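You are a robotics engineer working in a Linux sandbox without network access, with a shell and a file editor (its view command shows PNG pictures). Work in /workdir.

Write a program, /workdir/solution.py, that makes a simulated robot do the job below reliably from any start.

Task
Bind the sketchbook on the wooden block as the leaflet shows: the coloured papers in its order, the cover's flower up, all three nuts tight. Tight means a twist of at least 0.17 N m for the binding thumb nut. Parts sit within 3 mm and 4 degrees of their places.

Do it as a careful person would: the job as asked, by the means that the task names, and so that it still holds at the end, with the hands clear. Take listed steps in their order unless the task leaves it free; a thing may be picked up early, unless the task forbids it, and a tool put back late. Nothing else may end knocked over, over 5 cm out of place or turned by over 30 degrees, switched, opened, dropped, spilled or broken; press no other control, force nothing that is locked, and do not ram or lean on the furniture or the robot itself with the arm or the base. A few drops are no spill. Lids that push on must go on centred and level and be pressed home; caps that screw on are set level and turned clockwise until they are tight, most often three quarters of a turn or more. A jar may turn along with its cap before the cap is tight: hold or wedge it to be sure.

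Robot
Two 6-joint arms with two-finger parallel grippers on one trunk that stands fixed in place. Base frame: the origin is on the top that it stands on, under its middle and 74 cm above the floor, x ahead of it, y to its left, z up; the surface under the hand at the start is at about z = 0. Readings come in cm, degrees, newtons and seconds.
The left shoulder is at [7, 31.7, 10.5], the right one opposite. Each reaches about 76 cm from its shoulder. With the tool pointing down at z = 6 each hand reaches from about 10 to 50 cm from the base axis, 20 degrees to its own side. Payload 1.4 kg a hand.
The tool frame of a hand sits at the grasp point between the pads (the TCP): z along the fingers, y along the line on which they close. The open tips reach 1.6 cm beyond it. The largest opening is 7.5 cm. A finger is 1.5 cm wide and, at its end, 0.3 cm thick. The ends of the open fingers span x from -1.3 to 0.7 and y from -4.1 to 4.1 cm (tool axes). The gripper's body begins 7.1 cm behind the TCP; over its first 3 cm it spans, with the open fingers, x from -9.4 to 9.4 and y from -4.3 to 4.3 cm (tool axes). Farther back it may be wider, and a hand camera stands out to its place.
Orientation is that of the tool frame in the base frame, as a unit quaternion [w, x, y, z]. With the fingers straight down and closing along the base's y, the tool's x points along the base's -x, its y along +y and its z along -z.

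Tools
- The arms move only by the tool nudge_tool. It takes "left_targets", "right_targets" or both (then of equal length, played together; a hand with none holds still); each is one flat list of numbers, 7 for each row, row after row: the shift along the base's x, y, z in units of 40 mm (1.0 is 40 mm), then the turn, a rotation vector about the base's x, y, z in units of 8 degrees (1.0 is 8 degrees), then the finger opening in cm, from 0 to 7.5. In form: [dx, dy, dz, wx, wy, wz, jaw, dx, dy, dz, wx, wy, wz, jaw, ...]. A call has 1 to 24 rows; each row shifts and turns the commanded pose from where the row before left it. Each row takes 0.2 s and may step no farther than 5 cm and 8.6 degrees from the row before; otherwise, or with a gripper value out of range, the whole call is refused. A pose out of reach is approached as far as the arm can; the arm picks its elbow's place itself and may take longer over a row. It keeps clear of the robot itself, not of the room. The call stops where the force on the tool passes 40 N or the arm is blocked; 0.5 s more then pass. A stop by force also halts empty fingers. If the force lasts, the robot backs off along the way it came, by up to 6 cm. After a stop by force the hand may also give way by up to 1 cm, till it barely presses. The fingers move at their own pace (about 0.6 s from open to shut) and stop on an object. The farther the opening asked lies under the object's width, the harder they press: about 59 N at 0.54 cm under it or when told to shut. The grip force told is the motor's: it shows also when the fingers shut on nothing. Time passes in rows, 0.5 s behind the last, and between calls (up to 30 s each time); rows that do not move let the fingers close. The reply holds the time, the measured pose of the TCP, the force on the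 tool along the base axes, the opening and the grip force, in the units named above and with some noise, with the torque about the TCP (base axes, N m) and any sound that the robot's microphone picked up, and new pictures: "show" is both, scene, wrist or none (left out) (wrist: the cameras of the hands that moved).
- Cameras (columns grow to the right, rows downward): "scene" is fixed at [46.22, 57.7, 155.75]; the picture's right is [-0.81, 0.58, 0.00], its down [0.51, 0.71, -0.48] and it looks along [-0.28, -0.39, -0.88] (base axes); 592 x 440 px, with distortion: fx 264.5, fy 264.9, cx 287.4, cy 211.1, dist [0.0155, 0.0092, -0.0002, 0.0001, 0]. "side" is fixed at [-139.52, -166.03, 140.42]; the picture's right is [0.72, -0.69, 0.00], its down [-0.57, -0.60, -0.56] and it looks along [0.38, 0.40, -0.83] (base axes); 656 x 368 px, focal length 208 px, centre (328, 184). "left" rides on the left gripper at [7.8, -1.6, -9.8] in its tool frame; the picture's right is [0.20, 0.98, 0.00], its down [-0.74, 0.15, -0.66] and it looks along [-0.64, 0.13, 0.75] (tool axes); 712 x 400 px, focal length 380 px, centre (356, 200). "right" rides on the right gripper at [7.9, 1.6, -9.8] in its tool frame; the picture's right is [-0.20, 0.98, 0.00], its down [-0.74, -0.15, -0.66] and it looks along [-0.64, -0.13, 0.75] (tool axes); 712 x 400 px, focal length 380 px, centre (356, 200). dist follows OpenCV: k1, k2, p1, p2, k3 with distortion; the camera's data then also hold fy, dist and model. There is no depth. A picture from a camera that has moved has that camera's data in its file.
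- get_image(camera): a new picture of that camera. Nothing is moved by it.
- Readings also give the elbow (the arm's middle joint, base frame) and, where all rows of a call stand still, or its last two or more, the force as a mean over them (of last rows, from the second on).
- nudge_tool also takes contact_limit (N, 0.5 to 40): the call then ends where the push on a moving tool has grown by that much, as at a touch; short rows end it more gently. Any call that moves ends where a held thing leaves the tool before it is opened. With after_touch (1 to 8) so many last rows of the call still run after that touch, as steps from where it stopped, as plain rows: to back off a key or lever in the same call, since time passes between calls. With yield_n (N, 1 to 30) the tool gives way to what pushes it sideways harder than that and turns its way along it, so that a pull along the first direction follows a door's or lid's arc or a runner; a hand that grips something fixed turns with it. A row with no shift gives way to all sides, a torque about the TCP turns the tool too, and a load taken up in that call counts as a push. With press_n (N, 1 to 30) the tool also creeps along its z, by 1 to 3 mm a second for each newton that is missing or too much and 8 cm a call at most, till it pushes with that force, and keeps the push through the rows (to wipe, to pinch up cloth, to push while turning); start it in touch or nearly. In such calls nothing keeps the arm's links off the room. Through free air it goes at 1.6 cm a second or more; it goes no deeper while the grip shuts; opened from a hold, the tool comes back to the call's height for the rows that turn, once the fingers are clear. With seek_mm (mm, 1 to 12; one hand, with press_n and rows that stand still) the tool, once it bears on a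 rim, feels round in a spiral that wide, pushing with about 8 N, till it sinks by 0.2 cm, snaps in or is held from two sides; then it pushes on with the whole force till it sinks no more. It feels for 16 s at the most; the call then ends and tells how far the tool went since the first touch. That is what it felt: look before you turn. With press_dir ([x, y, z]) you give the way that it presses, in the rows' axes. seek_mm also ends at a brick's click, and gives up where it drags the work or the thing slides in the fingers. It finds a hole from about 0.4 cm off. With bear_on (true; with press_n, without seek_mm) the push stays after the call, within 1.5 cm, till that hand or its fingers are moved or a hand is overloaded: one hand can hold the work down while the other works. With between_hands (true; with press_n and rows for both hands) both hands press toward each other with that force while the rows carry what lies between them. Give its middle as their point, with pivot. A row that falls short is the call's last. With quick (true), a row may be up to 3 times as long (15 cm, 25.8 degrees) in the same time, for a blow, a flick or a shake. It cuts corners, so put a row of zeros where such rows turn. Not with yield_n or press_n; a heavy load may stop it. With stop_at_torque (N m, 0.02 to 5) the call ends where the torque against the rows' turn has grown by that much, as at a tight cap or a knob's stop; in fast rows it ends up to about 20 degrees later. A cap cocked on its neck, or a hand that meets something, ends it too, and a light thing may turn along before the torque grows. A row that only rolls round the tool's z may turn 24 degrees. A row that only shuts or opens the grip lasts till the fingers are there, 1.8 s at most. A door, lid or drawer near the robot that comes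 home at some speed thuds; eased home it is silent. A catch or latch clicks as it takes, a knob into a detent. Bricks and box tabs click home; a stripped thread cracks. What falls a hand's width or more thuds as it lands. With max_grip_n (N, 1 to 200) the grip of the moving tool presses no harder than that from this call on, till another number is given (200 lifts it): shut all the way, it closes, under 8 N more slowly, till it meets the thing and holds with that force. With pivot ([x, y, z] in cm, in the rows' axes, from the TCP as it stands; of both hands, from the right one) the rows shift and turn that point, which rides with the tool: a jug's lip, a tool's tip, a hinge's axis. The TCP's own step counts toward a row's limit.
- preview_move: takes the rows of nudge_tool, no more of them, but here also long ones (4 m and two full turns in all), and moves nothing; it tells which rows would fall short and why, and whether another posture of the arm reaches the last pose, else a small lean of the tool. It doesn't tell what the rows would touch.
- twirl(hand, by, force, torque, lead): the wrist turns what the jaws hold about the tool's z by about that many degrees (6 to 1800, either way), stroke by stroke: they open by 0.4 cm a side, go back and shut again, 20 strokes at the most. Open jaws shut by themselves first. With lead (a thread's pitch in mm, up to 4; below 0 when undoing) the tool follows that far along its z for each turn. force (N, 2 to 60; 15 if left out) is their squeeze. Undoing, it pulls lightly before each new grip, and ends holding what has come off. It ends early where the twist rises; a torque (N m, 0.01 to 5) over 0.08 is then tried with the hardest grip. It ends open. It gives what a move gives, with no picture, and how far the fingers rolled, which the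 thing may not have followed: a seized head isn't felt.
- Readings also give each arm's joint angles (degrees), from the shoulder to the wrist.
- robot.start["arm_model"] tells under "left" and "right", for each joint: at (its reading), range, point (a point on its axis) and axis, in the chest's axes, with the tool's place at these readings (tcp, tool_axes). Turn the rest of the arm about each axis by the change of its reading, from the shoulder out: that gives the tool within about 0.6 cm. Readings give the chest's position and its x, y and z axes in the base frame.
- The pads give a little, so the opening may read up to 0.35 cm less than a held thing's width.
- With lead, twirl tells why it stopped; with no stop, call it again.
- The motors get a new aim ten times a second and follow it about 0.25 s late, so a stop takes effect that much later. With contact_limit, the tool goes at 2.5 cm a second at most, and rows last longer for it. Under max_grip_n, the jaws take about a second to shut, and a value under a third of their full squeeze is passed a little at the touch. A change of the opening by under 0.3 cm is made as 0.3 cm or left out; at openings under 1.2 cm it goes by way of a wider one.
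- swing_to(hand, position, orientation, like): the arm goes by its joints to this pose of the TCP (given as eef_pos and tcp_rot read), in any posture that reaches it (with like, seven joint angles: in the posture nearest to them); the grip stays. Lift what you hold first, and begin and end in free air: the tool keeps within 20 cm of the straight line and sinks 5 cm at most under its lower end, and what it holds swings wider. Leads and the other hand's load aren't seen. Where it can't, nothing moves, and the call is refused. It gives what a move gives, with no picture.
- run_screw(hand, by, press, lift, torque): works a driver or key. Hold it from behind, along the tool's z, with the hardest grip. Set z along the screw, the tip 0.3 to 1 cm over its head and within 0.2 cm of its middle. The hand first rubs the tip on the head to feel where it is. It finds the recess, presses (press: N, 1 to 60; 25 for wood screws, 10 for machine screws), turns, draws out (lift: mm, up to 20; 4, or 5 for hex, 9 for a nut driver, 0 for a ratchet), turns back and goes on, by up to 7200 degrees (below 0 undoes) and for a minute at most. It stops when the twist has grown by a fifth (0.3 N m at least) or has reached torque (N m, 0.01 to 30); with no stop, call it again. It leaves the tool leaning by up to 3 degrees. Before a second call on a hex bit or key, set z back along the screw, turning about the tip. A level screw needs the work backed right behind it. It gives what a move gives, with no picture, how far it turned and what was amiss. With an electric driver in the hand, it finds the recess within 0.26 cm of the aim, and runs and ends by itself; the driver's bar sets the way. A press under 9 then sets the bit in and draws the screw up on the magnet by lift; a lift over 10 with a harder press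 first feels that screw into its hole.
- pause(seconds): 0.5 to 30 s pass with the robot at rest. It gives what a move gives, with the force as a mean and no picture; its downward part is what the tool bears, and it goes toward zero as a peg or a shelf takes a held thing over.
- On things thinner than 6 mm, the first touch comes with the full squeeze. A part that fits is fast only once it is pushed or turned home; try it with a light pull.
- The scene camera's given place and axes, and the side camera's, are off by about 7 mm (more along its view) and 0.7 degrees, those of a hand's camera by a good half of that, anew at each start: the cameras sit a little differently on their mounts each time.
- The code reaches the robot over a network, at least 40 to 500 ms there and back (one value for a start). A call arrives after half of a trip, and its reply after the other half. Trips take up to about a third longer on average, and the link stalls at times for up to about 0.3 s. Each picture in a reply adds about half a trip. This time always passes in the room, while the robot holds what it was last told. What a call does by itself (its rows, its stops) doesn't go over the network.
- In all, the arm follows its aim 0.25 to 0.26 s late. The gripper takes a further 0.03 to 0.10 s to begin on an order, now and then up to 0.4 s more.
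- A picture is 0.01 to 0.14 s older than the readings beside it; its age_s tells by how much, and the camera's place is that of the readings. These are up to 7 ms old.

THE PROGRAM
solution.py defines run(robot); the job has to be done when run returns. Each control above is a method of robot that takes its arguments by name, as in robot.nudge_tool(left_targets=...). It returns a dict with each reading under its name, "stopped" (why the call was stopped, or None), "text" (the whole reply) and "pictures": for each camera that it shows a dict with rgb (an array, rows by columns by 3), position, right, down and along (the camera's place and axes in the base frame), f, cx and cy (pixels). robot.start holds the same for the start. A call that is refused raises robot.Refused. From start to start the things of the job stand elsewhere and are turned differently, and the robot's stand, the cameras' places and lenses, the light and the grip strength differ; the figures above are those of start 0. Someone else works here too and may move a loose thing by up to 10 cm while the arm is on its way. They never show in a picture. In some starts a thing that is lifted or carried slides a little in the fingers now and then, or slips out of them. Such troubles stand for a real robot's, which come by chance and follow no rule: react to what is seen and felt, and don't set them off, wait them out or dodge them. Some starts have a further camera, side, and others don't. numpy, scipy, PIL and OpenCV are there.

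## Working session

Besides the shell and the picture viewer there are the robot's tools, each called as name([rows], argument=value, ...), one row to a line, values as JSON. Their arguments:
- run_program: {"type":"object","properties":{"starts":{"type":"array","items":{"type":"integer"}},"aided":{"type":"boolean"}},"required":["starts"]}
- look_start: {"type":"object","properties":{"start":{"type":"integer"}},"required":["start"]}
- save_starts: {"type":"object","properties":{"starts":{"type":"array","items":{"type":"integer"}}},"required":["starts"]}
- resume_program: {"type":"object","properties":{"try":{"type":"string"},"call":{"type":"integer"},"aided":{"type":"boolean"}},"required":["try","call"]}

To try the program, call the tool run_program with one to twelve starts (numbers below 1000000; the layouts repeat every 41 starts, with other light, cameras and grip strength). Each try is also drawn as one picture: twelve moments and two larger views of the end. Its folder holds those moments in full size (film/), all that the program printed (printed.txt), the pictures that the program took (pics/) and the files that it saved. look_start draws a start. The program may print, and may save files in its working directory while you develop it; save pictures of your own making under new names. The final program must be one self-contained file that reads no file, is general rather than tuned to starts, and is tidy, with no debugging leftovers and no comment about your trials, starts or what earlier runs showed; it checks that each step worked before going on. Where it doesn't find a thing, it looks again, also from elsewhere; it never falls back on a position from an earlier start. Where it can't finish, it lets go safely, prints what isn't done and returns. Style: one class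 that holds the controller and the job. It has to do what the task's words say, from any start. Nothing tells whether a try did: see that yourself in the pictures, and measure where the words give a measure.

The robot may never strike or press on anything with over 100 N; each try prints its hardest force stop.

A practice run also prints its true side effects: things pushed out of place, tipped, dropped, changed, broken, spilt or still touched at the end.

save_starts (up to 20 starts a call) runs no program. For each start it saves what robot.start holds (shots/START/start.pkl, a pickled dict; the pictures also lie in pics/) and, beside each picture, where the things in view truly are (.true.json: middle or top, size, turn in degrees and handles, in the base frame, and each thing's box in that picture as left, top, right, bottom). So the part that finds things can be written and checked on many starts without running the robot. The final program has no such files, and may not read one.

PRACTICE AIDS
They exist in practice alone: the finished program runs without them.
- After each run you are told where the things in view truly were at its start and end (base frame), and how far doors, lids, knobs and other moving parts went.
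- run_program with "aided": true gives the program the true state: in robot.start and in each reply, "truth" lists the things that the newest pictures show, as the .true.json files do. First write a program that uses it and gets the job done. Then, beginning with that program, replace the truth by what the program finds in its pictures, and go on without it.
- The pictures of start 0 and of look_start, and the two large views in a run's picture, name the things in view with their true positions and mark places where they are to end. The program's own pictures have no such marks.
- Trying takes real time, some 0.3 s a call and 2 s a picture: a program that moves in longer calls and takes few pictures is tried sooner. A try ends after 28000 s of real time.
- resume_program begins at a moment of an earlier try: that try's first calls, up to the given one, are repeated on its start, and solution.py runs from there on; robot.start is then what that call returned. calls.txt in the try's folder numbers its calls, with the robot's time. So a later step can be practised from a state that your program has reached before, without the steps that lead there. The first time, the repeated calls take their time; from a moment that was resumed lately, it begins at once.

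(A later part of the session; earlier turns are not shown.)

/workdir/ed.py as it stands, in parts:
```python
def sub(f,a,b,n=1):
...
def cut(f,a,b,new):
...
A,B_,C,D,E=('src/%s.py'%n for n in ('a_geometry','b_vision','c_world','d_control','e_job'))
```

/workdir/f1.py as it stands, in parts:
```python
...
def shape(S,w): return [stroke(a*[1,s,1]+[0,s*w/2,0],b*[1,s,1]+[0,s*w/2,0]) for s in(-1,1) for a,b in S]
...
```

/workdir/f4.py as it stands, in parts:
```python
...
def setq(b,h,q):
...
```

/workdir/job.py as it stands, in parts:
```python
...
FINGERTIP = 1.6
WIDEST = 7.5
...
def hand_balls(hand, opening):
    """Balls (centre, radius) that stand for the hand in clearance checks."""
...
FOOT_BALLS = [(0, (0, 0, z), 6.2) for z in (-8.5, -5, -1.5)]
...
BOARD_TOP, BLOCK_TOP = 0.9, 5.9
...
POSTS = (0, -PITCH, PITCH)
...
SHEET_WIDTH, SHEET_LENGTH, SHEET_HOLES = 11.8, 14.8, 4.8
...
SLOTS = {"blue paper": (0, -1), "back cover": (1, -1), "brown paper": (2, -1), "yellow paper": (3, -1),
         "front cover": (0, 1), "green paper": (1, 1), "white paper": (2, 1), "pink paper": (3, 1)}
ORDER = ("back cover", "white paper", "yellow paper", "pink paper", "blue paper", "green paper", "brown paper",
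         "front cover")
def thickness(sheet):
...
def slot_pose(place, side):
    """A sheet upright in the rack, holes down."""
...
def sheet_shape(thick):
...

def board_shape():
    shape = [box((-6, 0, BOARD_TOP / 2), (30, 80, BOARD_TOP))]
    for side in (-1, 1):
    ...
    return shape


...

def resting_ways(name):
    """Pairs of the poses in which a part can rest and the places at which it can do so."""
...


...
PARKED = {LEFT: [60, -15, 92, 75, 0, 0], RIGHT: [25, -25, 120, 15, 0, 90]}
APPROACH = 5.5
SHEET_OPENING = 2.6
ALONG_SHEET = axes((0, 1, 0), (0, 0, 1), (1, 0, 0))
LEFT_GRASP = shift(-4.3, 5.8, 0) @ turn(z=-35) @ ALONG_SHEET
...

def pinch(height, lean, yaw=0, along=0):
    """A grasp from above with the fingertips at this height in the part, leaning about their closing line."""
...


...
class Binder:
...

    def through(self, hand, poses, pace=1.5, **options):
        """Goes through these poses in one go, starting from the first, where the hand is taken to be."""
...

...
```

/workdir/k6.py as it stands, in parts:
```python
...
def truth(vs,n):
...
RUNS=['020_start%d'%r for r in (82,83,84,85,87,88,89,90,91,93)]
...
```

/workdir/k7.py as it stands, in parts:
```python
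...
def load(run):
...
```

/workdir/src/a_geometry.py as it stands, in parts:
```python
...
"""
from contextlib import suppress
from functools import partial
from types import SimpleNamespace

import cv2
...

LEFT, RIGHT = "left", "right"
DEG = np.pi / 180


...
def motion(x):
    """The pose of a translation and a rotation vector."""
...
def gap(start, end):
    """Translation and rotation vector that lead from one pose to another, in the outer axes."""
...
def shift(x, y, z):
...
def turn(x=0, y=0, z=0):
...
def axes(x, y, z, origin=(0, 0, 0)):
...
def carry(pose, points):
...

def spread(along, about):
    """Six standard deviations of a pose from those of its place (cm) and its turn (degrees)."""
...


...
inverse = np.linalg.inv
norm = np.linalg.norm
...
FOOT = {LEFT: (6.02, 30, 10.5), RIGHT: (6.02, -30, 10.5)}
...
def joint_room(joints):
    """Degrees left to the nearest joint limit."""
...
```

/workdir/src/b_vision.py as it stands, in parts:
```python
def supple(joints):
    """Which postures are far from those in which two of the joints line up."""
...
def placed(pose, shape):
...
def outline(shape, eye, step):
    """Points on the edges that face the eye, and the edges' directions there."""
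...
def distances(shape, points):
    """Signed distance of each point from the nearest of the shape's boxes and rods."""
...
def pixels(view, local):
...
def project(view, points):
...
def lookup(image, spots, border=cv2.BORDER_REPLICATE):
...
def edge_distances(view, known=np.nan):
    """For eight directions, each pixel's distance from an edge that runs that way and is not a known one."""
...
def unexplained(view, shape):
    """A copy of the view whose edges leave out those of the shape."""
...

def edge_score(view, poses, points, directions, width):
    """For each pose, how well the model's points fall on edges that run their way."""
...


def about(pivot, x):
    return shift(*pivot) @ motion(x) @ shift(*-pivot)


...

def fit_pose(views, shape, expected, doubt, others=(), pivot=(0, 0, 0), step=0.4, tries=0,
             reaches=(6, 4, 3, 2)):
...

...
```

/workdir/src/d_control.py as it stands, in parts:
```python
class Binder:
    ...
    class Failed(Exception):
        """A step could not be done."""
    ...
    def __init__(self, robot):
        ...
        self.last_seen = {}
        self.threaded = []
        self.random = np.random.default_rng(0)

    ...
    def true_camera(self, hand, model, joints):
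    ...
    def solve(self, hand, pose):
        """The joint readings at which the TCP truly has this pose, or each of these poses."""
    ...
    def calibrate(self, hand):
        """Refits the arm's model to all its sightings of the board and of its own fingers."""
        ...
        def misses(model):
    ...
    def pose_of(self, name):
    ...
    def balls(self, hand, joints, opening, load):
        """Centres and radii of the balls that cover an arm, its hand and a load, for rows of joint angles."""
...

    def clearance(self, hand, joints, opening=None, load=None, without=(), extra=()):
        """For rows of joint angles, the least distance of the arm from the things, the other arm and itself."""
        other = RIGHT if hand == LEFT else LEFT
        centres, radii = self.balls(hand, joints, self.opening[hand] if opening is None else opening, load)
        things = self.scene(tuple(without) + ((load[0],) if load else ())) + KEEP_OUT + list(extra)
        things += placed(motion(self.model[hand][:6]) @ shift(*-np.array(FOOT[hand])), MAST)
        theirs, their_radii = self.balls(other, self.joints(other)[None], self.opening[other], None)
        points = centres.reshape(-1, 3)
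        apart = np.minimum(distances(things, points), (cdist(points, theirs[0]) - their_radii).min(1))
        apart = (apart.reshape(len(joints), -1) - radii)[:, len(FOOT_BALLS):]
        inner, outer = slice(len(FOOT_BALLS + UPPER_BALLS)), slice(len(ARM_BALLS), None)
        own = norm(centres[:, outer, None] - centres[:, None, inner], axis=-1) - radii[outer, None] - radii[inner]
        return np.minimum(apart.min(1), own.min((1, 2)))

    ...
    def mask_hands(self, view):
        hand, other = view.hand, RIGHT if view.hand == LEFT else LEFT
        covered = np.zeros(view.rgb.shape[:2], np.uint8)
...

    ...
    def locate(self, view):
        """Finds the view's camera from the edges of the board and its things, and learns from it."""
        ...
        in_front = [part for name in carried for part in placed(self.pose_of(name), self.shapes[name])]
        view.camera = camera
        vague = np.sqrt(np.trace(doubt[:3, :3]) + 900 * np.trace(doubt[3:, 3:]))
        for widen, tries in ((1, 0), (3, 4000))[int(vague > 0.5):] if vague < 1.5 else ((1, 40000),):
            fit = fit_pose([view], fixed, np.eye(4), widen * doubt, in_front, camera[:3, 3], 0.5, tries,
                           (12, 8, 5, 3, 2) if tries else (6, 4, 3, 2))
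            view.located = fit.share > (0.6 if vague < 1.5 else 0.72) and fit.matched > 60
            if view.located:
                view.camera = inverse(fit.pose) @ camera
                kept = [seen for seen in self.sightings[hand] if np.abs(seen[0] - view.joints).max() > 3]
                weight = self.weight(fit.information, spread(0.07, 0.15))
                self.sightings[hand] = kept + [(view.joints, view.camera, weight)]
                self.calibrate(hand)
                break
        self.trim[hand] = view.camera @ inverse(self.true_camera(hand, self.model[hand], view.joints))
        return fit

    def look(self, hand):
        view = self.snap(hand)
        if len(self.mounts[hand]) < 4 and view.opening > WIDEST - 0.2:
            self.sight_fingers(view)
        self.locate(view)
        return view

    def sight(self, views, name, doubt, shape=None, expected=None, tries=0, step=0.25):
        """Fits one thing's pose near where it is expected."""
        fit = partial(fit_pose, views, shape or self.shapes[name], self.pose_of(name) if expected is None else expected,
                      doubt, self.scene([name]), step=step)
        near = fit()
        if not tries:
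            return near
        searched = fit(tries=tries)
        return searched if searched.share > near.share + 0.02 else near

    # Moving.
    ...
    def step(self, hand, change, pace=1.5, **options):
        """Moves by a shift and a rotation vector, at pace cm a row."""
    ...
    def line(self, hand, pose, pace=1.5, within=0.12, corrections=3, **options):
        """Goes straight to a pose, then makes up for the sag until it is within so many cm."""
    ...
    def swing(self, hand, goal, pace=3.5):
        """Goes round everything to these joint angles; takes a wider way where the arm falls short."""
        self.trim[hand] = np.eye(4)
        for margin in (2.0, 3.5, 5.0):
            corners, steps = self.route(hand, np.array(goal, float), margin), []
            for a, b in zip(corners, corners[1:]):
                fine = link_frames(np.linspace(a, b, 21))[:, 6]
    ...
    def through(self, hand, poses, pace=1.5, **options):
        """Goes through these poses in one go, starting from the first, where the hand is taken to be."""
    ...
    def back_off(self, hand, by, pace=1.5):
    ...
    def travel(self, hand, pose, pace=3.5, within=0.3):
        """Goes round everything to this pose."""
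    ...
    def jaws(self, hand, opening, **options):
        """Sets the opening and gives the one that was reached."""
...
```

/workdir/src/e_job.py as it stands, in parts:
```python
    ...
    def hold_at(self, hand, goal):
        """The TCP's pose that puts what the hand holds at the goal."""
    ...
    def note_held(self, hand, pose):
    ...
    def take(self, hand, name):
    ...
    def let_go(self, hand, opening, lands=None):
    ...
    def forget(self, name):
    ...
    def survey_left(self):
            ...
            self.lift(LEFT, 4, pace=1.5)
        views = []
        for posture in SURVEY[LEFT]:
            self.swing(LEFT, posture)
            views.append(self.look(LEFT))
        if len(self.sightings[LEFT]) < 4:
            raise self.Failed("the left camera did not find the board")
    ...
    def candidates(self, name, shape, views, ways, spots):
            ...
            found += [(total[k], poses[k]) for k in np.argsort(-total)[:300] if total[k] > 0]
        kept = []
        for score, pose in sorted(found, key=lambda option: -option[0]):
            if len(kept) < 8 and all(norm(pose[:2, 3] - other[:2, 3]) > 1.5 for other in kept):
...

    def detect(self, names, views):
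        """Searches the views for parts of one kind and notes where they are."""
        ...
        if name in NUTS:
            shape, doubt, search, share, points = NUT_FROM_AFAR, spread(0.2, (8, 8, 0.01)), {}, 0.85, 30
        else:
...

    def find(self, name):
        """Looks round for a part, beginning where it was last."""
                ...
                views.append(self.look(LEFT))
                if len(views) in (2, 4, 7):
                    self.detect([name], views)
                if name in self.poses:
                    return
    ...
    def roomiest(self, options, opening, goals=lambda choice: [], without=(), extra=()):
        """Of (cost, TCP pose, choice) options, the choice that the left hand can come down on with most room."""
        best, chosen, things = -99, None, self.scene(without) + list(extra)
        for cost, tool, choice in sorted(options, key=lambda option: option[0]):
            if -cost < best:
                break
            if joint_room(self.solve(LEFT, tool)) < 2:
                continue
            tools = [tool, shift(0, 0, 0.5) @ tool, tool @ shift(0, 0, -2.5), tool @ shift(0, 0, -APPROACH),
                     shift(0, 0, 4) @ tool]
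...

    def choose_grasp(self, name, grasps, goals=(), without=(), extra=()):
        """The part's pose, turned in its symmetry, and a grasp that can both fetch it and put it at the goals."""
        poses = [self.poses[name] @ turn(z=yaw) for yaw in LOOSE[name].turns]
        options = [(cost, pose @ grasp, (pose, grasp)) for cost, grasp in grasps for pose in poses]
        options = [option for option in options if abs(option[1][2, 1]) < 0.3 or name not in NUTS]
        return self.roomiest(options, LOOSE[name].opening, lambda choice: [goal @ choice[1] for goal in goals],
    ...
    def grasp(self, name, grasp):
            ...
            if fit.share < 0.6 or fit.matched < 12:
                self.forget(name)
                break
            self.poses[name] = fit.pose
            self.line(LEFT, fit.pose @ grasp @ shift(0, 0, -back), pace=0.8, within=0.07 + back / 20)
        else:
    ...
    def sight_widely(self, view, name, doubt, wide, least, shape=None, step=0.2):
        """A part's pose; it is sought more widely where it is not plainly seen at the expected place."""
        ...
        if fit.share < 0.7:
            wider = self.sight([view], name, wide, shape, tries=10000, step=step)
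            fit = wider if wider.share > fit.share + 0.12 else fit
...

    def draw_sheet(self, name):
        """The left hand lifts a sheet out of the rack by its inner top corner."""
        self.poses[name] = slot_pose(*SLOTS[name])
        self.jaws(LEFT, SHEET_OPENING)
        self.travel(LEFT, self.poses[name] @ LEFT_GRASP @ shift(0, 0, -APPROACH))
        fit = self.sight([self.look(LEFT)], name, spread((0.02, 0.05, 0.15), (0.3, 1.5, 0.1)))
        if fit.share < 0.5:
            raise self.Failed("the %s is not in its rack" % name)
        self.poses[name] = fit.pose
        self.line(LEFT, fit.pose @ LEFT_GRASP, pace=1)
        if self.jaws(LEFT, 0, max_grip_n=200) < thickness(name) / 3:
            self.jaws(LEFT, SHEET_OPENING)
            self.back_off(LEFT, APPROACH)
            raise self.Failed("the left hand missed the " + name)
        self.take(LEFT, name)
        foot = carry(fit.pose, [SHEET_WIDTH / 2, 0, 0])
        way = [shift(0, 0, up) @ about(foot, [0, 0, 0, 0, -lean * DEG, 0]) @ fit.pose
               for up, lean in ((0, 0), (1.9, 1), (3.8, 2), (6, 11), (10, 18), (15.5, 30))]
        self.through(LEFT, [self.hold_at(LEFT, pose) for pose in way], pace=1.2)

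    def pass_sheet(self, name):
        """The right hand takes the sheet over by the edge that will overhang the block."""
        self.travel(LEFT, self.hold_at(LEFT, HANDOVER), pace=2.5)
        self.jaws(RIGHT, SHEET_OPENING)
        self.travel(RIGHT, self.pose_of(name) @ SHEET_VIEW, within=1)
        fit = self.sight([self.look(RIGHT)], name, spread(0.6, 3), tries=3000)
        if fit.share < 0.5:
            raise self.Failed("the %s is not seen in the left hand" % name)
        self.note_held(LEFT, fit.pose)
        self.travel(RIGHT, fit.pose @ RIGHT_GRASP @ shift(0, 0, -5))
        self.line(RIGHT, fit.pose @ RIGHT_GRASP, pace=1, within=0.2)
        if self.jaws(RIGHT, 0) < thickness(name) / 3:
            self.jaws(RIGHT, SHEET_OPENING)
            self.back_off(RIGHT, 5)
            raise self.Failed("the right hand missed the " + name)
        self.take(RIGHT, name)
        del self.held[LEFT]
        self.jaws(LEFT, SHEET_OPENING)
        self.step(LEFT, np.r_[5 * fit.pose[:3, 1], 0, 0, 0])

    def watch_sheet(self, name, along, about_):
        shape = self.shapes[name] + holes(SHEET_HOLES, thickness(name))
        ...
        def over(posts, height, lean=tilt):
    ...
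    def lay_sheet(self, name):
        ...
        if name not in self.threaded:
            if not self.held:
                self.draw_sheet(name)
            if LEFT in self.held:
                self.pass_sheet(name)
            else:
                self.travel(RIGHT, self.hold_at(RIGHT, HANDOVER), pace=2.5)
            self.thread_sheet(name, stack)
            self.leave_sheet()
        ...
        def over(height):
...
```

View /workdir/m.png

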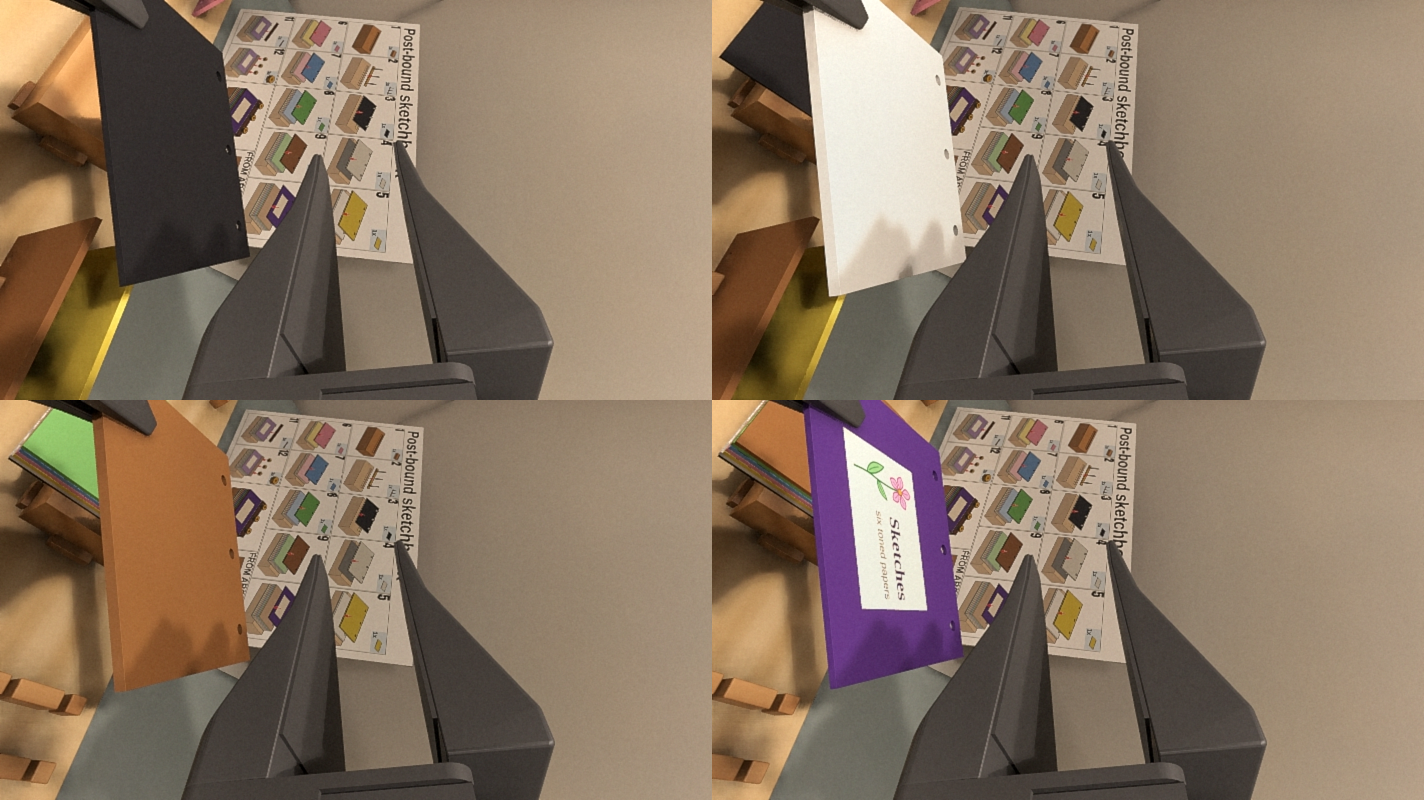

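```bash
cd /workdir; cat ed.py; cp -r src src_v4; cat > e4.py <<'E'
from ed import *
sub(A,'''LEFT, RIGHT = "left", "right"
''','''LEFT, RIGHT = "left", "right"
OTHER = {LEFT: RIGHT, RIGHT: LEFT}
''')
sub(A,'''def spread(along''','''def any_turns(count):
    return motion(np.c_[np.zeros((count, 3)), Rotation.random(count, 0).as_rotvec()])


def spread(along''')
cut(B_,'def edge_score(','def about(','''def edge_cells(view, poses, points, directions):
    """For each pose, the direction, row and column of the model's edge points in the picture."""
    into = (inverse(view.camera) @ poses).astype(np.float32)
    spots = pixels(view, carry(into, points.astype(np.float32)))
    along = pixels(view, carry(into, (points + 0.1 * directions).astype(np.float32))) - spots
    return (np.round(np.arctan2(along[..., 1], along[..., 0]) * 8 / np.pi).astype(int) % 8,
            np.round(spots[..., 1]).clip(0, view.free.shape[0] - 1).astype(int),
            np.round(spots[..., 0]).clip(0, view.free.shape[1] - 1).astype(int))


def edge_score(view, poses, points, directions, width):
    """For each pose, how well the model's points fall on edges that run their way."""
    way, row, column = edge_cells(view, poses, points, directions)
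    near = np.maximum(0, 1 - edge_distances(view)[way, row, column] / width)
    return ((near - 0.3) * (view.free[row, column] > 0)).sum(-1)


''')
sub(B_,'''def fit_pose(''','''def search_anywhere(views, shape, poses):
    """Narrows poses from all over down to the few, well apart, whose edges stand out most in the views."""
    random = np.random.default_rng(0)
    points, directions = outline(shape, np.array([0, 0, 40.0]), 3.5)
    for width, keep, jitter in ((22, 1500, 1), (16, 600, 0.7), (11, 300, 0.45), (8, 150, 0.3), (5, 150, 0.15), (4, 999, 0)):
        score = np.zeros(len(poses))
        for view in views:
            near = np.maximum(0, 1 - edge_distances(view) / np.float32(width))
            worth = np.array([(plane - cv2.blur(plane, (61, 61)) - 0.1) * view.free for plane in near])
            score += np.concatenate([worth[edge_cells(view, part, points, directions)].sum(-1)
                                     for part in np.array_split(poses, len(poses) // 2000 + 1)])
        poses = poses[np.argsort(-score)[:keep]]
        if jitter:
            steps = random.normal(0, spread(jitter, 7 * jitter), (keep, 40, 6)) * (np.arange(40) > 0)[:, None]
            poses = (poses[:, None] @ motion(steps)).reshape(-1, 4, 4)
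    return apart(poses, 4)


def apart(poses, count):
    """The first few of these poses that are at different places."""
    kept = []
    for pose in poses:
        if len(kept) < count and all(norm(pose[:3, 3] - other[:3, 3]) > 1.5 for other in kept):
            kept.append(pose)
    return kept


def fit_pose(''')
sub(C,'''def board_shape():''','''def sheet_points(step):
    x, y = np.meshgrid(np.arange(-5, 5.1, step), np.arange(-6, 6.1, step))
    return np.c_[x.ravel(), y.ravel(), 0 * x.ravel()]


def right_way_round(view, name, pose):
    """A seen sheet's pose, turned so that its holes are on the +x side and the cover's flower is on the +z face."""
    def colours(pose, spots):
        face = np.sign(carry(inverse(pose), view.camera[:3, 3])[2]) * thickness(name) / 2
        return lookup(view.image, project(view, carry(pose, np.array(spots) + [0, 0, face])))

    def holed(pose):
        patches = colours(pose, [sheet_points(1) / 10 + [SHEET_HOLES, y, 0] for y in POSTS])
        plain = np.median(patches, 1, keepdims=True)
        return np.median(np.percentile(norm(patches - plain, axis=2) / (norm(plain, axis=2) + 30), 85, axis=1))

    pose = max((pose, pose @ turn(z=180)), key=holed)
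    if name != "front cover":
        return pose
    label = np.median(colours(pose, [sheet_points(1) / 2])[..., 1])
    margin = np.median(colours(pose, [[(x, y, 0) for x in range(-5, 5) for y in (-6.5, 6.5)]])[..., 1])
    facing = carry(inverse(pose), view.camera[:3, 3])[2] > 0
    return pose if facing == (label > 2 * margin + 5) else pose @ turn(x=180)


def board_shape():''')
sub(C,'''def resting_ways(name):''','''def fallen_sheets(place, count=300000):
    """Poses in which a sheet may lie or lean round the place of its fall."""
    random, poses = np.random.default_rng(0), any_turns(count)
    poses[:, :2, 3] = random.normal(place[:2], 8, (count, 2))
    poses[:, 2, 3] = np.abs(poses[:, 2, :2]) @ [SHEET_WIDTH / 2, SHEET_LENGTH / 2] + random.uniform(0, 4.5, count)
    poses[::8, 2, 3] += random.uniform(0, 7, len(poses[::8]))
    return poses


def resting_ways(name):''')
cut(C,'SHEET_OPENING = 2.6','WATCH =','''SHEET_OPENING = 2.6
''')
sub(C,'''def pinch(height''','''def edge_pinch(x, y, angle, flip=0):
    """A grasp of a sheet with the fingers along its faces."""
    return shift(x, y, 0) @ turn(z=angle) @ axes((0, 1, 0), (0, 0, 1), (1, 0, 0)) @ turn(z=flip)


def edge_pinches():
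    """(cost, grasp) all round a sheet."""
    grasps = []
    for side, (out, half) in zip((0, 90, 180, 270), 2 * [(SHEET_WIDTH, SHEET_LENGTH), (SHEET_LENGTH, SHEET_WIDTH)]):
        for along, slant in product(np.linspace(1.2 - half / 2, half / 2 - 1.2, 7), range(-45, 46, 15)):
            if abs(along + FINGERTIP * np.sin(slant * DEG)) < half / 2 - 1:
                grasps += [(abs(slant) / 60 + 1.2 - depth, turn(z=side) @ edge_pinch(depth - out / 2, along, slant, flip))
                           for depth in (1.2, 0.5, 0) for flip in (0, 180)]
    return grasps


def off_sheet(grasp):
    """The open hand's pose after it has left the sheet over the nearest edge."""
    x, y = grasp[:2, 3]
    return (shift(0, 5 * np.sign(y), 0) if abs(y) > SHEET_LENGTH / 2 - 2.5 else shift(5 * np.sign(x), 0, 0)) @ grasp


SHEET_GRASP = {LEFT: edge_pinch(-4.3, 5.8, -35), RIGHT: edge_pinch(-5.2, -5.5, 22)}
EDGE_PINCHES = edge_pinches()
HANDOVER = shift(5, -22, 27) @ turn(z=12) @ turn(y=10) @ turn(x=-5)
MEETINGS = any_turns(5000)
MEETINGS[:, :3, 3] = np.random.default_rng(1).uniform((-10, -42, 24), (8, -18, 42), (len(MEETINGS), 3))


def pinch(height''')
sub(A,'from functools import partial\n','from functools import partial\nfrom itertools import product\n')

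# controller
sub(D,'''        self.threaded = []
''','''        self.tumbled = set()
        self.threaded = []
''')
sub(D,'''without=(), extra=()):
        """For rows of joint angles, the least distance of the arm from the things, the other arm and itself."""
        other = RIGHT if hand == LEFT else LEFT
''','''without=(), extra=(), facing=None):
        """For rows of joint angles, the least distance of the arm from the things, the other arm and itself."""
        other = OTHER[hand]
        facing = self.joints(other) if facing is None else facing
''')
sub(D,'''        theirs, their_radii = self.balls(other, self.joints(other)[None], self.opening[other], None)''','''        theirs, their_radii = self.balls(other, facing[None], self.opening[other], None)''')
sub(D,'''        apart = np.minimum(distances(things, points), (cdist(points, theirs[0]) - their_radii).min(1))
        apart = (apart.reshape(len(joints), -1) - radii)[:, len(FOOT_BALLS):]''','''        free = np.minimum(distances(things, points), (cdist(points, theirs[0]) - their_radii).min(1))
        free = (free.reshape(len(joints), -1) - radii)[:, len(FOOT_BALLS):]''')
sub(D,'return np.minimum(apart.min(1),','return np.minimum(free.min(1),')
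sub(D,'hand, other = view.hand, RIGHT if view.hand == LEFT else LEFT','hand, other = view.hand, OTHER[view.hand]')
cut(D,'''        view.camera = camera
        vague''','    def look(','''        view.camera = camera
        vague = np.sqrt(np.trace(doubt[:3, :3]) + 900 * np.trace(doubt[3:, 3:]))
        for widen, tries in ((1, 0), (3, 4000))[int(vague > 0.5):] if vague < 1.5 else ((1, 40000),):
            fit = fit_pose([view], fixed, np.eye(4), widen * doubt, in_front, camera[:3, 3], 0.5, tries,
                           (12, 8, 5, 3, 2) if tries else (6, 4, 3, 2))
            view.located = fit.share > (0.6 if vague < 1.5 else 0.72) and fit.matched > 60
            if view.located:
                break
        if vague < 1 and tries and fit.share < 0.75 and self.follow_board(view, fixed, in_front, fit.share):
            return self.locate(view)
        if view.located:
            view.camera = inverse(fit.pose) @ camera
            kept = [seen for seen in self.sightings[hand] if np.abs(seen[0] - view.joints).max() > 3]
            weight = self.weight(fit.information, spread(0.07, 0.15))
            self.sightings[hand] = kept + [(view.joints, view.camera, weight)]
            self.calibrate(hand)
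        self.trim[hand] = view.camera @ inverse(self.true_camera(hand, self.model[hand], view.joints))
        return fit

    def follow_board(self, view, fixed, in_front, share):
        """Where the board has plainly been pushed along the table, moves the arms' feet in its frame."""
        fit = fit_pose([view], fixed, np.eye(4), spread((3, 3, 0.15), (0.2, 0.2, 4)), in_front, (-6, 0, 0), 0.5, 20000,
                       (12, 8, 5, 3, 2))
        if fit.share < max(0.75, share + 0.15) or fit.matched < 200 or norm(gap(np.eye(4), fit.pose) / spread(0.5, 1)) < 1:
            return False
        for hand in FOOT:
            for model in (self.model[hand], self.prior[hand]):
                model[:6] = gap(np.eye(4), inverse(fit.pose) @ motion(model[:6]))
            self.sightings[hand] = [(joints, inverse(fit.pose) @ camera, weight)
                                    for joints, camera, weight in self.sightings[hand]]
        return True

''')
sub(D,'''expected=None, tries=0, step=0.25):''','''expected=None, tries=0, **options):''')
sub(D,'doubt, self.scene([name]), step=step)','doubt, self.scene([name]), **{"step": 0.25, **options})')

# job
cut(E,'''        kept = []
        for score, pose in sorted(found''','    def detect(','''        return apart([pose for _, pose in sorted(found, key=lambda option: -option[0])], 8)

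''')
sub(E,'''spread(0.2, (8, 8, 0.01)), {}, 0.85, 30''','''spread(0.2, (8, 8, 0.01)), {}, 0.85, 20''')
sub(E,'''    def find(self, name):''','''    def detect_sheet(self, name, views):
        """Searches the views for a sheet that has left its slot and may lean on other things in any way."""
        views, scene = [view for view in views if view.located], self.scene()
        poses = search_anywhere([unexplained(view, scene) for view in views], sheet_shape(0),
                                fallen_sheets(self.last_seen[name][:3, 3]))
        fits = [self.sight(views, name, spread(0.3, 2), expected=pose) for pose in poses]
        fits.append(self.sight(views, name, spread((0.5, 2, 0.1), (0.3, 1.5, 3)), expected=slot_pose(*SLOTS[name]),
                               tries=3000))
        fits = [fit for fit in fits if fit.share > 0.8 and fit.matched > 200
                and (distances(scene, carry(fit.pose, sheet_points(1))) < 0).mean() < 0.05]
        if fits:
            self.poses[name] = max(fits, key=lambda fit: fit.share * fit.matched).pose
            self.tumbled.add(name)

    def find(self, name):''')
sub(E,'''        views = []
        self.jaws(LEFT, WIDEST)
        for posture in sorted''','''        views = []
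        detect = partial(self.detect_sheet, name) if name in ORDER else partial(self.detect, [name])
        self.jaws(LEFT, WIDEST)
        self.swing(RIGHT, PARKED[RIGHT])
        for posture in sorted''')
sub(E,'''                if len(views) in (2, 4, 7):
                    self.detect([name], views)''','''                if len(views) in ((5, 8) if name in ORDER else (2, 4, 7)):
                    detect(views)''')
sub(E,'''        self.detect([name], views)
        if name not in self.poses:''','''        detect(views)
        if name not in self.poses:''')
sub(E,'''        for cost, tool, choice in sorted(options, key=lambda option: option[0]):
            if -cost < best:
                break
            if joint_room(self.solve(LEFT, tool)) < 2:
                continue
''','''        within_reach = joint_room(self.solve(LEFT, np.reshape([tool for _, tool, _ in options], (-1, 4, 4)))) > 2
        for cost, tool, choice in sorted(compress(options, within_reach), key=lambda option: option[0]):
            if -cost < best:
                break
''')
sub(A,'from itertools import product','from itertools import compress, product')
sub(E,'''        options = [(cost, pose @ grasp, (pose, grasp)) for cost, grasp in grasps for pose in poses]
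''','''        options = [(cost + self.vary(name), pose @ grasp, (pose, grasp)) for cost, grasp in grasps for pose in poses]
''')
sub(E,'''    def choose_grasp(''','''    def vary(self, name):
        """A random cost that grows with the misses, so that another grasp is tried."""
        return self.random.uniform(0, self.misses[name])

    def choose_grasp(''')
sub(E,'''            self.forget(name)
            self.jaws(LEFT, part.opening)
''','''            self.forget(name)
            self.misses[name] += 1
            self.jaws(LEFT, part.opening)
''')
sub(D,'''        self.tumbled = set()
''','''        self.misses = Counter()
        self.tumbled = set()
''')
sub(A,'from contextlib','from collections import Counter\nfrom contextlib')
sub(E,'''            wider = self.sight([view], name, wide, shape, tries=10000, step=step)''','''            pinched = [inverse(in_hand)[:3, 3] for held, in_hand in self.held.values() if held == name]
            wider = self.sight([view], name, wide, shape, tries=10000, step=step, pivot=sum(pinched, np.zeros(3)))''')
cut(E,'    def draw_sheet(','    def watch_sheet(','''    def draw_sheet(self, name):
        """The left hand takes a sheet: by its inner top corner in the rack, or where it can if it has fallen."""
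        if name not in self.poses:
            self.find(name)
        grasp, opening, doubt = SHEET_GRASP[LEFT], SHEET_OPENING, spread((0.02, 0.05, 0.15), (0.3, 1.5, 0.1))
        if name in self.tumbled:
            (grasp, opening), doubt = self.choose_pinch(name), spread(0.15, 0.7)
        self.jaws(LEFT, opening)
        self.travel(LEFT, self.poses[name] @ grasp @ shift(0, 0, -APPROACH))
        fit = self.sight([self.look(LEFT)], name, doubt)
        if fit.share < 0.5:
            self.forget(name)
            raise self.Failed("the %s is not where it was" % name)
        self.poses[name] = fit.pose
        self.line(LEFT, fit.pose @ grasp, pace=1)
        if thickness(name) / 3 < self.jaws(LEFT, 0, max_grip_n=200) < thickness(name) + 0.2:
            self.take(LEFT, name)
            if self.through(LEFT, self.way_up(fit.pose), pace=1.2, contact_limit=9 + 4 * self.misses[name]):
                return
            self.line(LEFT, fit.pose @ grasp, corrections=0, contact_limit=9)
            self.let_go(LEFT, opening)
        self.jaws(LEFT, opening)
        self.back_off(LEFT, APPROACH)
        self.forget(name)
        self.misses[name] += 1
        raise self.Failed("the %s did not come with the left hand" % name)

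    def choose_pinch(self, name):
        """A grasp and a jaw opening for a fallen sheet."""
        options = [(cost + self.vary(name), self.poses[name] @ grasp, grasp) for cost, grasp in EDGE_PINCHES]
        for opening in (2.2, 1.4):
            grasp = self.roomiest(options, opening, rising=False)
            if grasp is not None:
                return grasp, opening
        self.forget(name)
        raise self.Failed("there is no way to grasp the " + name)

    def way_up(self, sheet):
        """The left TCP's poses that lift a sheet above the rack, leaning it no more than the arm needs."""
        way, leans = [self.tool(LEFT)], np.arange(41)
        for up in range(2, 17, 2):
            tools = shift(0, 0, up) @ about(np.r_[sheet[:2, 3], BOARD_TOP], leans[:, None] * [0, 0, 0, 0, -DEG, 0]) @ way[0]
            room = joint_room(self.solve(LEFT, tools))
            best = np.argmin(leans + 3 * np.maximum(13 - room, 0) + 99 * (leans > 3 * up - 4))
            if room[best] > 1:
                way.append(tools[best])
                leans = leans[best:]
        return way

    def meeting(self, giver, grasp, places):
        """A place at which the other hand can see the giver's sheet and take it by the grasp, and its pose to see it."""
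        taker, (name, in_hand) = OTHER[giver], self.held[giver]
        hold = inverse(in_hand)
        giving = self.solve(giver, places[:, None] @ np.array([hold, off_sheet(hold)]))
        for side in (1, -1):
            view = grasp @ shift(1.1, 10 * side, -1.5) @ turn(y=23)
            taking = self.solve(taker, places[:, None] @ np.array([grasp, grasp @ shift(0, 0, -5), view]))
            joints = np.concatenate([giving, taking], 1)
            room = np.where(supple(joints), joint_room(joints), 0).min(1)
            for k in np.argsort(-room)[:min(20, (room > 8).sum())]:
                sheet = placed(places[k], self.shapes[name])
                if (self.clearance(taker, taking[k], without=[name], extra=sheet, facing=giving[k, 0]).min() > 0.8
                        and self.clearance(giver, giving[k], SHEET_OPENING, without=[name], facing=taking[k, 0]).min() > 0.8
                        and self.clearance(giver, giving[k, :1], load=self.held[giver])[0] > 2):
                    return places[k], grasp, view
        return None

    def plan_pass(self, giver):
        """The other hand takes its usual grasp if it can, and else one that leaves the giver's usual grasp free."""
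        hold, usual = inverse(self.held[giver][1]), SHEET_GRASP[OTHER[giver]]
        others = [grasp for cost, grasp in EDGE_PINCHES if cost < 0.6
                  and min(norm(gap(grasp, taken)[:3]) for taken in (hold, SHEET_GRASP[giver])) > 9]
        plan = self.meeting(giver, usual, HANDOVER[None])
        for grasp in [usual] + list(self.random.permutation(others)[:25]):
            plan = plan or self.meeting(giver, grasp, MEETINGS)
        if not plan:
            raise self.Failed("the hands cannot meet at the " + self.held[giver][0])
        return plan

    def pass_sheet(self, name):
        """The free hand looks at the sheet in the other hand and takes it over."""
        (giver, (_, in_hand)), = self.held.items()
        taker = OTHER[giver]
        if name != "front cover" and inverse(in_hand)[1, 3] * SHEET_GRASP[giver][1, 3] < 0:
            self.held[giver] = (name, in_hand @ turn(x=180))
        self.jaws(taker, SHEET_OPENING)
        self.swing(taker, PARKED[taker])
        place, grasp, view = self.plan_pass(giver)
        self.travel(giver, self.hold_at(giver, place), pace=2.5)
        self.travel(taker, self.pose_of(name) @ view, within=1)
        view = self.look(taker)
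        pose = self.sight_widely(view, name, spread(0.6, 3), spread(1, (4, 4, 20)), 0.5, step=0.25)
        self.note_held(giver, right_way_round(view, name, pose) if name in self.tumbled else pose)
        self.tumbled.discard(name)
        if norm(gap(place, self.pose_of(name)) / spread(3, 15)) > 1:
            return
        self.travel(taker, pose @ grasp @ shift(0, 0, -5))
        self.line(taker, pose @ grasp, pace=1, within=0.2)
        if self.jaws(taker, 0, max_grip_n=200) < thickness(name) / 3:
            self.jaws(taker, SHEET_OPENING)
            self.back_off(taker, 5)
            raise self.Failed("the %s hand missed the %s" % (taker, name))
        self.take(taker, name)
        hold = inverse(self.held.pop(giver)[1])
        self.jaws(giver, SHEET_OPENING)
        self.step(giver, gap(pose @ hold, pose @ off_sheet(hold)))

    def fetch_sheet(self, name):
        """Gets a sheet into the right hand, by the edge that will overhang the block."""
        if RIGHT in self.held:
            self.travel(RIGHT, self.hold_at(RIGHT, HANDOVER), pace=2.5)
        elif LEFT not in self.held:
            self.draw_sheet(name)
        for _ in range(8):
            if RIGHT in self.held and norm(gap(np.eye(4), self.held[RIGHT][1] @ SHEET_GRASP[RIGHT]) / spread(2, 15)) < 1:
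                return
            self.pass_sheet(name)
        raise self.Failed("the %s did not get into the right hand" % name)

''')
sub(E,'''            if not self.held:
                self.draw_sheet(name)
            if LEFT in self.held:
                self.pass_sheet(name)
            else:
                self.travel(RIGHT, self.hold_at(RIGHT, HANDOVER), pace=2.5)
''','''            self.fetch_sheet(name)
''')
sub(D,'''        self.trim[hand] = np.eye(4)
        for margin in''','''        self.trim[hand] = np.eye(4)
        if np.abs(self.joints(hand) - goal).max() < 0.3 + 3 * np.array_equal(goal, PARKED[hand]):
            return True
        for margin in''')
E
python3 e4.py && sh build.sh && python3 -c "import job; print(len(job.EDGE_PINCHES))"; cat build.sh
```

```text
def sub(f,a,b,n=1):
    s=open(f).read(); assert s.count(a)>=1,(f,a); open(f,'w').write(s.replace(a,b,n))
def cut(f,a,b,new):
    s=open(f).read(); i=s.index(a); j=s.index(b,i) if b else len(s); open(f,'w').write(s[:i]+new+s[j:])
A,B_,C,D,E=('src/%s.py'%n for n in ('a_geometry','b_vision','c_world','d_control','e_job'))
1032
cd /workdir && cat src/a_geometry.py src/b_vision.py src/c_world.py src/d_control.py src/e_job.py > job.py
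```

```bash
cd /workdir; cat > e5.py <<'E'
from ed import *
sub(D,'''        if np.abs(self.joints(hand) - goal).max() < 0.3 + 3 * np.array_equal(goal, PARKED[hand]):
            return True
''','')
sub(D,'''    def through(''','''    def park(self, hand):
        if np.abs(self.joints(hand) - PARKED[hand]).max() > 4:
            self.swing(hand, PARKED[hand])

    def through(''')
s=open(E).read()
import re
s=re.sub(r'self\.swing\((\w+), PARKED\[\1\]\)',r'self.park(\1)',s); open(E,'w').write(s)
sub(E,'self.roomiest(options, opening, rising=False)','self.roomiest(options, opening, without=[name])')
sub(C,'''                           for depth in (1.2, 0.5, 0) for flip in (0, 180)]
    return grasps
''','''                           for depth in (1.2, 0.5, 0) for flip in (0, 180)]
    balls = hand_balls(LEFT, SHEET_OPENING)
    return [(cost, grasp) for cost, grasp in grasps
            if (distances(sheet_shape(0.5), carry(grasp, balls[:, :3])) - balls[:, 3]).min() > 0.6]
''')
E
python3 e5.py && sh build.sh; grep -n "self.park" job.py | wc -l
cat > m3.py <<'E'
from k7 import *
from f4 import setq
def load2(run):
    b,vs,D=load(run); b.misses=Counter(); b.tumbled=set(); setq(b,LEFT,np.array(PARKED[LEFT],float)); setq(b,RIGHT,np.array(PARKED[RIGHT],float)); return b,vs,D
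if __name__=='__main__':
  for run in RUNS[int(sys.argv[1])::2]:
    b,vs,D=load2(run); out={}
    for n,P0 in D:
        t=truth(vs,n); t0=time.time()
        def rem(v): l=carry(inverse(v.camera),P0[:3,3]*[1,1,0]); return norm(l[:2]*[1,1.8])/max(l[2],1)
        for k in (5,8,12):
            b.detect_sheet(n,sorted(vs,key=rem)[:k])
            if n in b.poses: break
        print(run,n,k,'err',b.poses[n][:3,3]-t[0] if n in b.poses else None,'tilt',t[2],'%.0fs'%(time.time()-t0),flush=True)
    pickle.dump((b.poses,[n for n,_ in D]),open('runs/%s/found.pkl'%run,'wb'))
E
(python3 m3.py 0 > o0.txt 2>&1 &  python3 m3.py 1 > o1.txt 2>&1; wait); cat o0.txt o1.txt
```

```text
6
020_start82 green paper 5 err [-0.01  0.02  0.07] tilt 54 6s
020_start82 brown paper 5 err [0.02 0.03 0.01] tilt 90 6s
020_start84 green paper 5 err [-0.03 -0.02  0.02] tilt 123 7s
020_start84 blue paper 5 err [-0.03  0.04 -0.  ] tilt 169 6s
020_start87 green paper 5 err [-0.   -0.02 -0.07] tilt 180 6s
020_start87 blue paper 5 err [0.05 0.01 0.03] tilt 90 6s
020_start89 front cover 5 err [ 0.04  0.04 -0.02] tilt 24 5s
020_start89 blue paper 5 err [0.02 0.   0.01] tilt 13 5s
020_start91 green paper 5 err [-0.03  0.06  0.05] tilt 126 6s
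020_start91 yellow paper 5 err [-0.   -0.06  0.02] tilt 150 5s
020_start83 green paper 5 err [-0. -0.  0.] tilt 90 6s
020_start83 yellow paper 5 err [ 0.    0.04 -0.01] tilt 14 6s
020_start85 green paper 5 err [ 0.05 -0.03 -0.03] tilt 59 6s
020_start85 back cover 12 err None tilt 110 23s
020_start88 green paper 5 err [-0.05  0.02 -0.01] tilt 114 6s
020_start88 back cover 5 err [ 0.01 -0.01  0.01] tilt 57 5s
020_start90 green paper 5 err [0.04 0.   0.05] tilt 114 6s
020_start90 yellow paper 5 err [ 0.04 -0.02  0.05] tilt 113 5s
020_start93 front cover 5 err [-0.03  0.01  0.01] tilt 169 6s
020_start93 brown paper 5 err [0.04 0.03 0.01] tilt 114 5s
```

```bash
cd /workdir; cat > m4.py <<'E'
from m3 import *
run='020_start85'; b,vs,D=load2(run); b.poses.update(pickle.load(open('runs/%s/found.pkl'%run,'rb'))[0])
n,P0=D[1]; t=truth(vs,n); print(t,P0[:3,3])
def rem(v): l=carry(inverse(v.camera),P0[:3,3]*[1,1,0]); return norm(l[:2]*[1,1.8])/max(l[2],1)
for k in (5,8):
  views=sorted(vs,key=rem)[:k]; sc=b.scene()
  for P in search_anywhere([unexplained(v,sc) for v in views],sheet_shape(0),fallen_sheets(P0[:3,3])):
    f=b.sight(views,n,spread(.3,2),expected=P); print(k,P[:3,3],f.pose[:3,3],'%.2f %d'%(f.share,f.matched),(distances(sc,carry(f.pose,sheet_points(1)))<0).mean())
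E
python3 m4.py
```

```text
(array([ -5.9, -25.3,   9.5]), 90.0, 110, [3.9, 15.1]) [ -4.79 -25.46  14.95]
5 [ -5.94 -25.28   9.32] [ -5.94 -25.32   9.45] 0.95 906 0.09090909090909091
8 [ -5.92 -25.36   9.41] [ -5.94 -25.32   9.46] 0.94 1027 0.09090909090909091
8 [ -5.77 -25.57   7.85] [ -5.78 -25.36   7.75] 0.55 592 0.11188811188811189
```

```bash
cd /workdir; sed -i 's/sheet_points(1))) < 0).mean() < 0.05\]/sheet_points(1))) < 0).mean() < 0.25]/' src/e_job.py; sh build.sh; python3 - <<'E'
import sys; sys.argv=['',0]
from m3 import *
run='020_start85'; b,vs,D=load2(run)
for n,P0 in D: b.detect_sheet(n,vs[:8])
print(all(n in b.poses for n,_ in D)); pickle.dump((b.poses,[n for n,_ in D]),open('runs/%s/found.pkl'%run,'wb'))
E
cat > m5.py <<'E'
from m3 import *
def gs(g): return '(%.1f %.1f a%.0f f%d)'%(g[0,3],g[1,3],np.degrees(np.arctan2(g[1,2],g[0,2])),g[2,1]<0)
def passes(b,n,grasp):
    b.held={LEFT:(n,inverse(grasp))}; out=[]
    for i in range(6):
        (giver,(_,ih)),=b.held.items(); taker=OTHER[giver]
        if giver==RIGHT and norm(gap(np.eye(4),ih@SHEET_GRASP[RIGHT])/spread(2,15))<1: return out
        if n!='front cover' and inverse(ih)[1,3]*SHEET_GRASP[giver][1,3]<0: b.held[giver]=(n,ih@turn(x=180))
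        setq(b,taker,np.array(PARKED[taker],float)); b.opening[taker]=2.6; b.opening[giver]=0
        try: place,g,view=b.plan_pass(giver)
        except b.Failed as e: return out+['FAIL']
        out.append(taker[0]+gs(g)); b.held={taker:(n,inverse(g))}
    return out+['LONG']
if __name__=='__main__':
  for run in RUNS[int(sys.argv[1])::2]:
    b,vs,D=load2(run); poses,names=pickle.load(open('runs/%s/found.pkl'%run,'rb'))
    for n in names:
        b.poses=dict(poses); b.held={}; t0=time.time(); setq(b,RIGHT,np.array(PARKED[RIGHT],float))
        try: g,op=b.choose_pinch(n)
        except b.Failed as e: print(run,n,'NO GRASP','%.0fs'%(time.time()-t0),poses[n][:3,3],poses[n][:3,2],flush=True); continue
        q=b.solve(LEFT,poses[n]@g); setq(b,LEFT,q); w=b.way_up(poses[n]); t1=time.time(); del b.poses[n]
        print(run,n,gs(g),op,'room %.0f'%joint_room(q),'up',len(w),'%.0fs'%(t1-t0),passes(b,n,g),passes(b,n,turn(z=180)@g),'%.0fs'%(time.time()-t1),flush=True)
E
(python3 m5.py 0 > o0.txt 2>&1 &  python3 m5.py 1 > o1.txt 2>&1; wait); cat o0.txt o1.txt
```

```text
False
020_start82 green paper NO GRASP 0s [-3.11 18.02  7.87] [ 0.81 -0.02 -0.59]
020_start82 brown paper (-4.7 -4.1 a-30 f0) 2.2 room 26 up 9 0s ['r(-3.1 -6.2 a105 f1)', 'l(-4.3 5.8 a-35 f0)', 'r(-5.2 -5.5 a22 f0)'] ['r(-5.2 -5.5 a22 f0)'] 2s
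020_start84 green paper (-4.7 4.1 a0 f1) 2.2 room 44 up 9 0s ['r(4.7 -6.2 a105 f1)', 'l(4.7 6.2 a-150 f0)', 'r(-3.1 -6.2 a120 f1)', 'l(-4.7 6.2 a-15 f0)', 'r(-0.0 -6.2 a60 f1)', 'l(-4.3 5.8 a-35 f0)', 'LONG'] ['r(-3.1 -6.2 a90 f1)', 'l(-4.3 5.8 a-35 f0)', 'r(-5.2 -5.5 a22 f0)'] 7s
020_start84 blue paper NO GRASP 1s [-19.73 -20.66   1.9 ] [ 0.18 -0.07 -0.98]
020_start87 green paper NO GRASP 1s [-13.6   10.98   1.13] [ 0.01 -0.    1.  ]
020_start87 blue paper (4.7 -2.1 a165 f1) 2.2 room 14 up 9 0s ['r(-0.0 -6.2 a90 f1)', 'l(-4.3 5.8 a-35 f0)', 'r(-5.2 -5.5 a22 f0)'] ['r(1.6 -6.2 a105 f1)', 'l(-4.3 5.8 a-35 f0)', 'r(-5.2 -5.5 a22 f0)'] 3s
020_start89 front cover NO GRASP 0s [-9.76 23.04  3.68] [-0.41 -0.03  0.91]
020_start89 blue paper NO GRASP 0s [ -9.68 -28.7    4.01] [ 0.22 -0.   -0.98]
020_start91 green paper (4.7 -2.1 a180 f0) 2.2 room 40 up 9 0s ['r(-1.6 -6.2 a75 f1)', 'l(-4.3 5.8 a-35 f0)', 'r(-5.2 -5.5 a22 f0)'] ['r(3.1 -6.2 a105 f0)', 'l(-4.7 6.2 a-15 f0)', 'r(-3.1 -6.2 a105 f1)', 'l(-4.3 5.8 a-35 f0)', 'r(-5.2 -5.5 a22 f0)'] 4s
020_start91 yellow paper NO GRASP 3s [  7.7  -20.06   3.22] [0.49 0.12 0.86]
020_start83 green paper (-3.1 6.2 a-60 f0) 2.2 room 32 up 9 0s ['r(-5.2 -5.5 a22 f0)'] ['r(-3.1 -6.2 a120 f1)', 'l(-4.3 5.8 a-35 f0)', 'r(-5.2 -5.5 a22 f0)'] 1s
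020_start83 yellow paper NO GRASP 1s [  7.1  -19.36   3.49] [0.01 0.24 0.97]
Traceback (most recent call last):
  File "/workdir/m5.py", line 19, in <module>
    try: g,op=b.choose_pinch(n)
              ~~~~~~~~~~~~~~^^^
  File "/workdir/job.py", line 1419, in choose_pinch
    options = [(cost + self.vary(name), self.poses[name] @ grasp, grasp) for cost, grasp in EDGE_PINCHES]
                                        ~~~~~~~~~~^^^^^^
KeyError: 'green paper'
```

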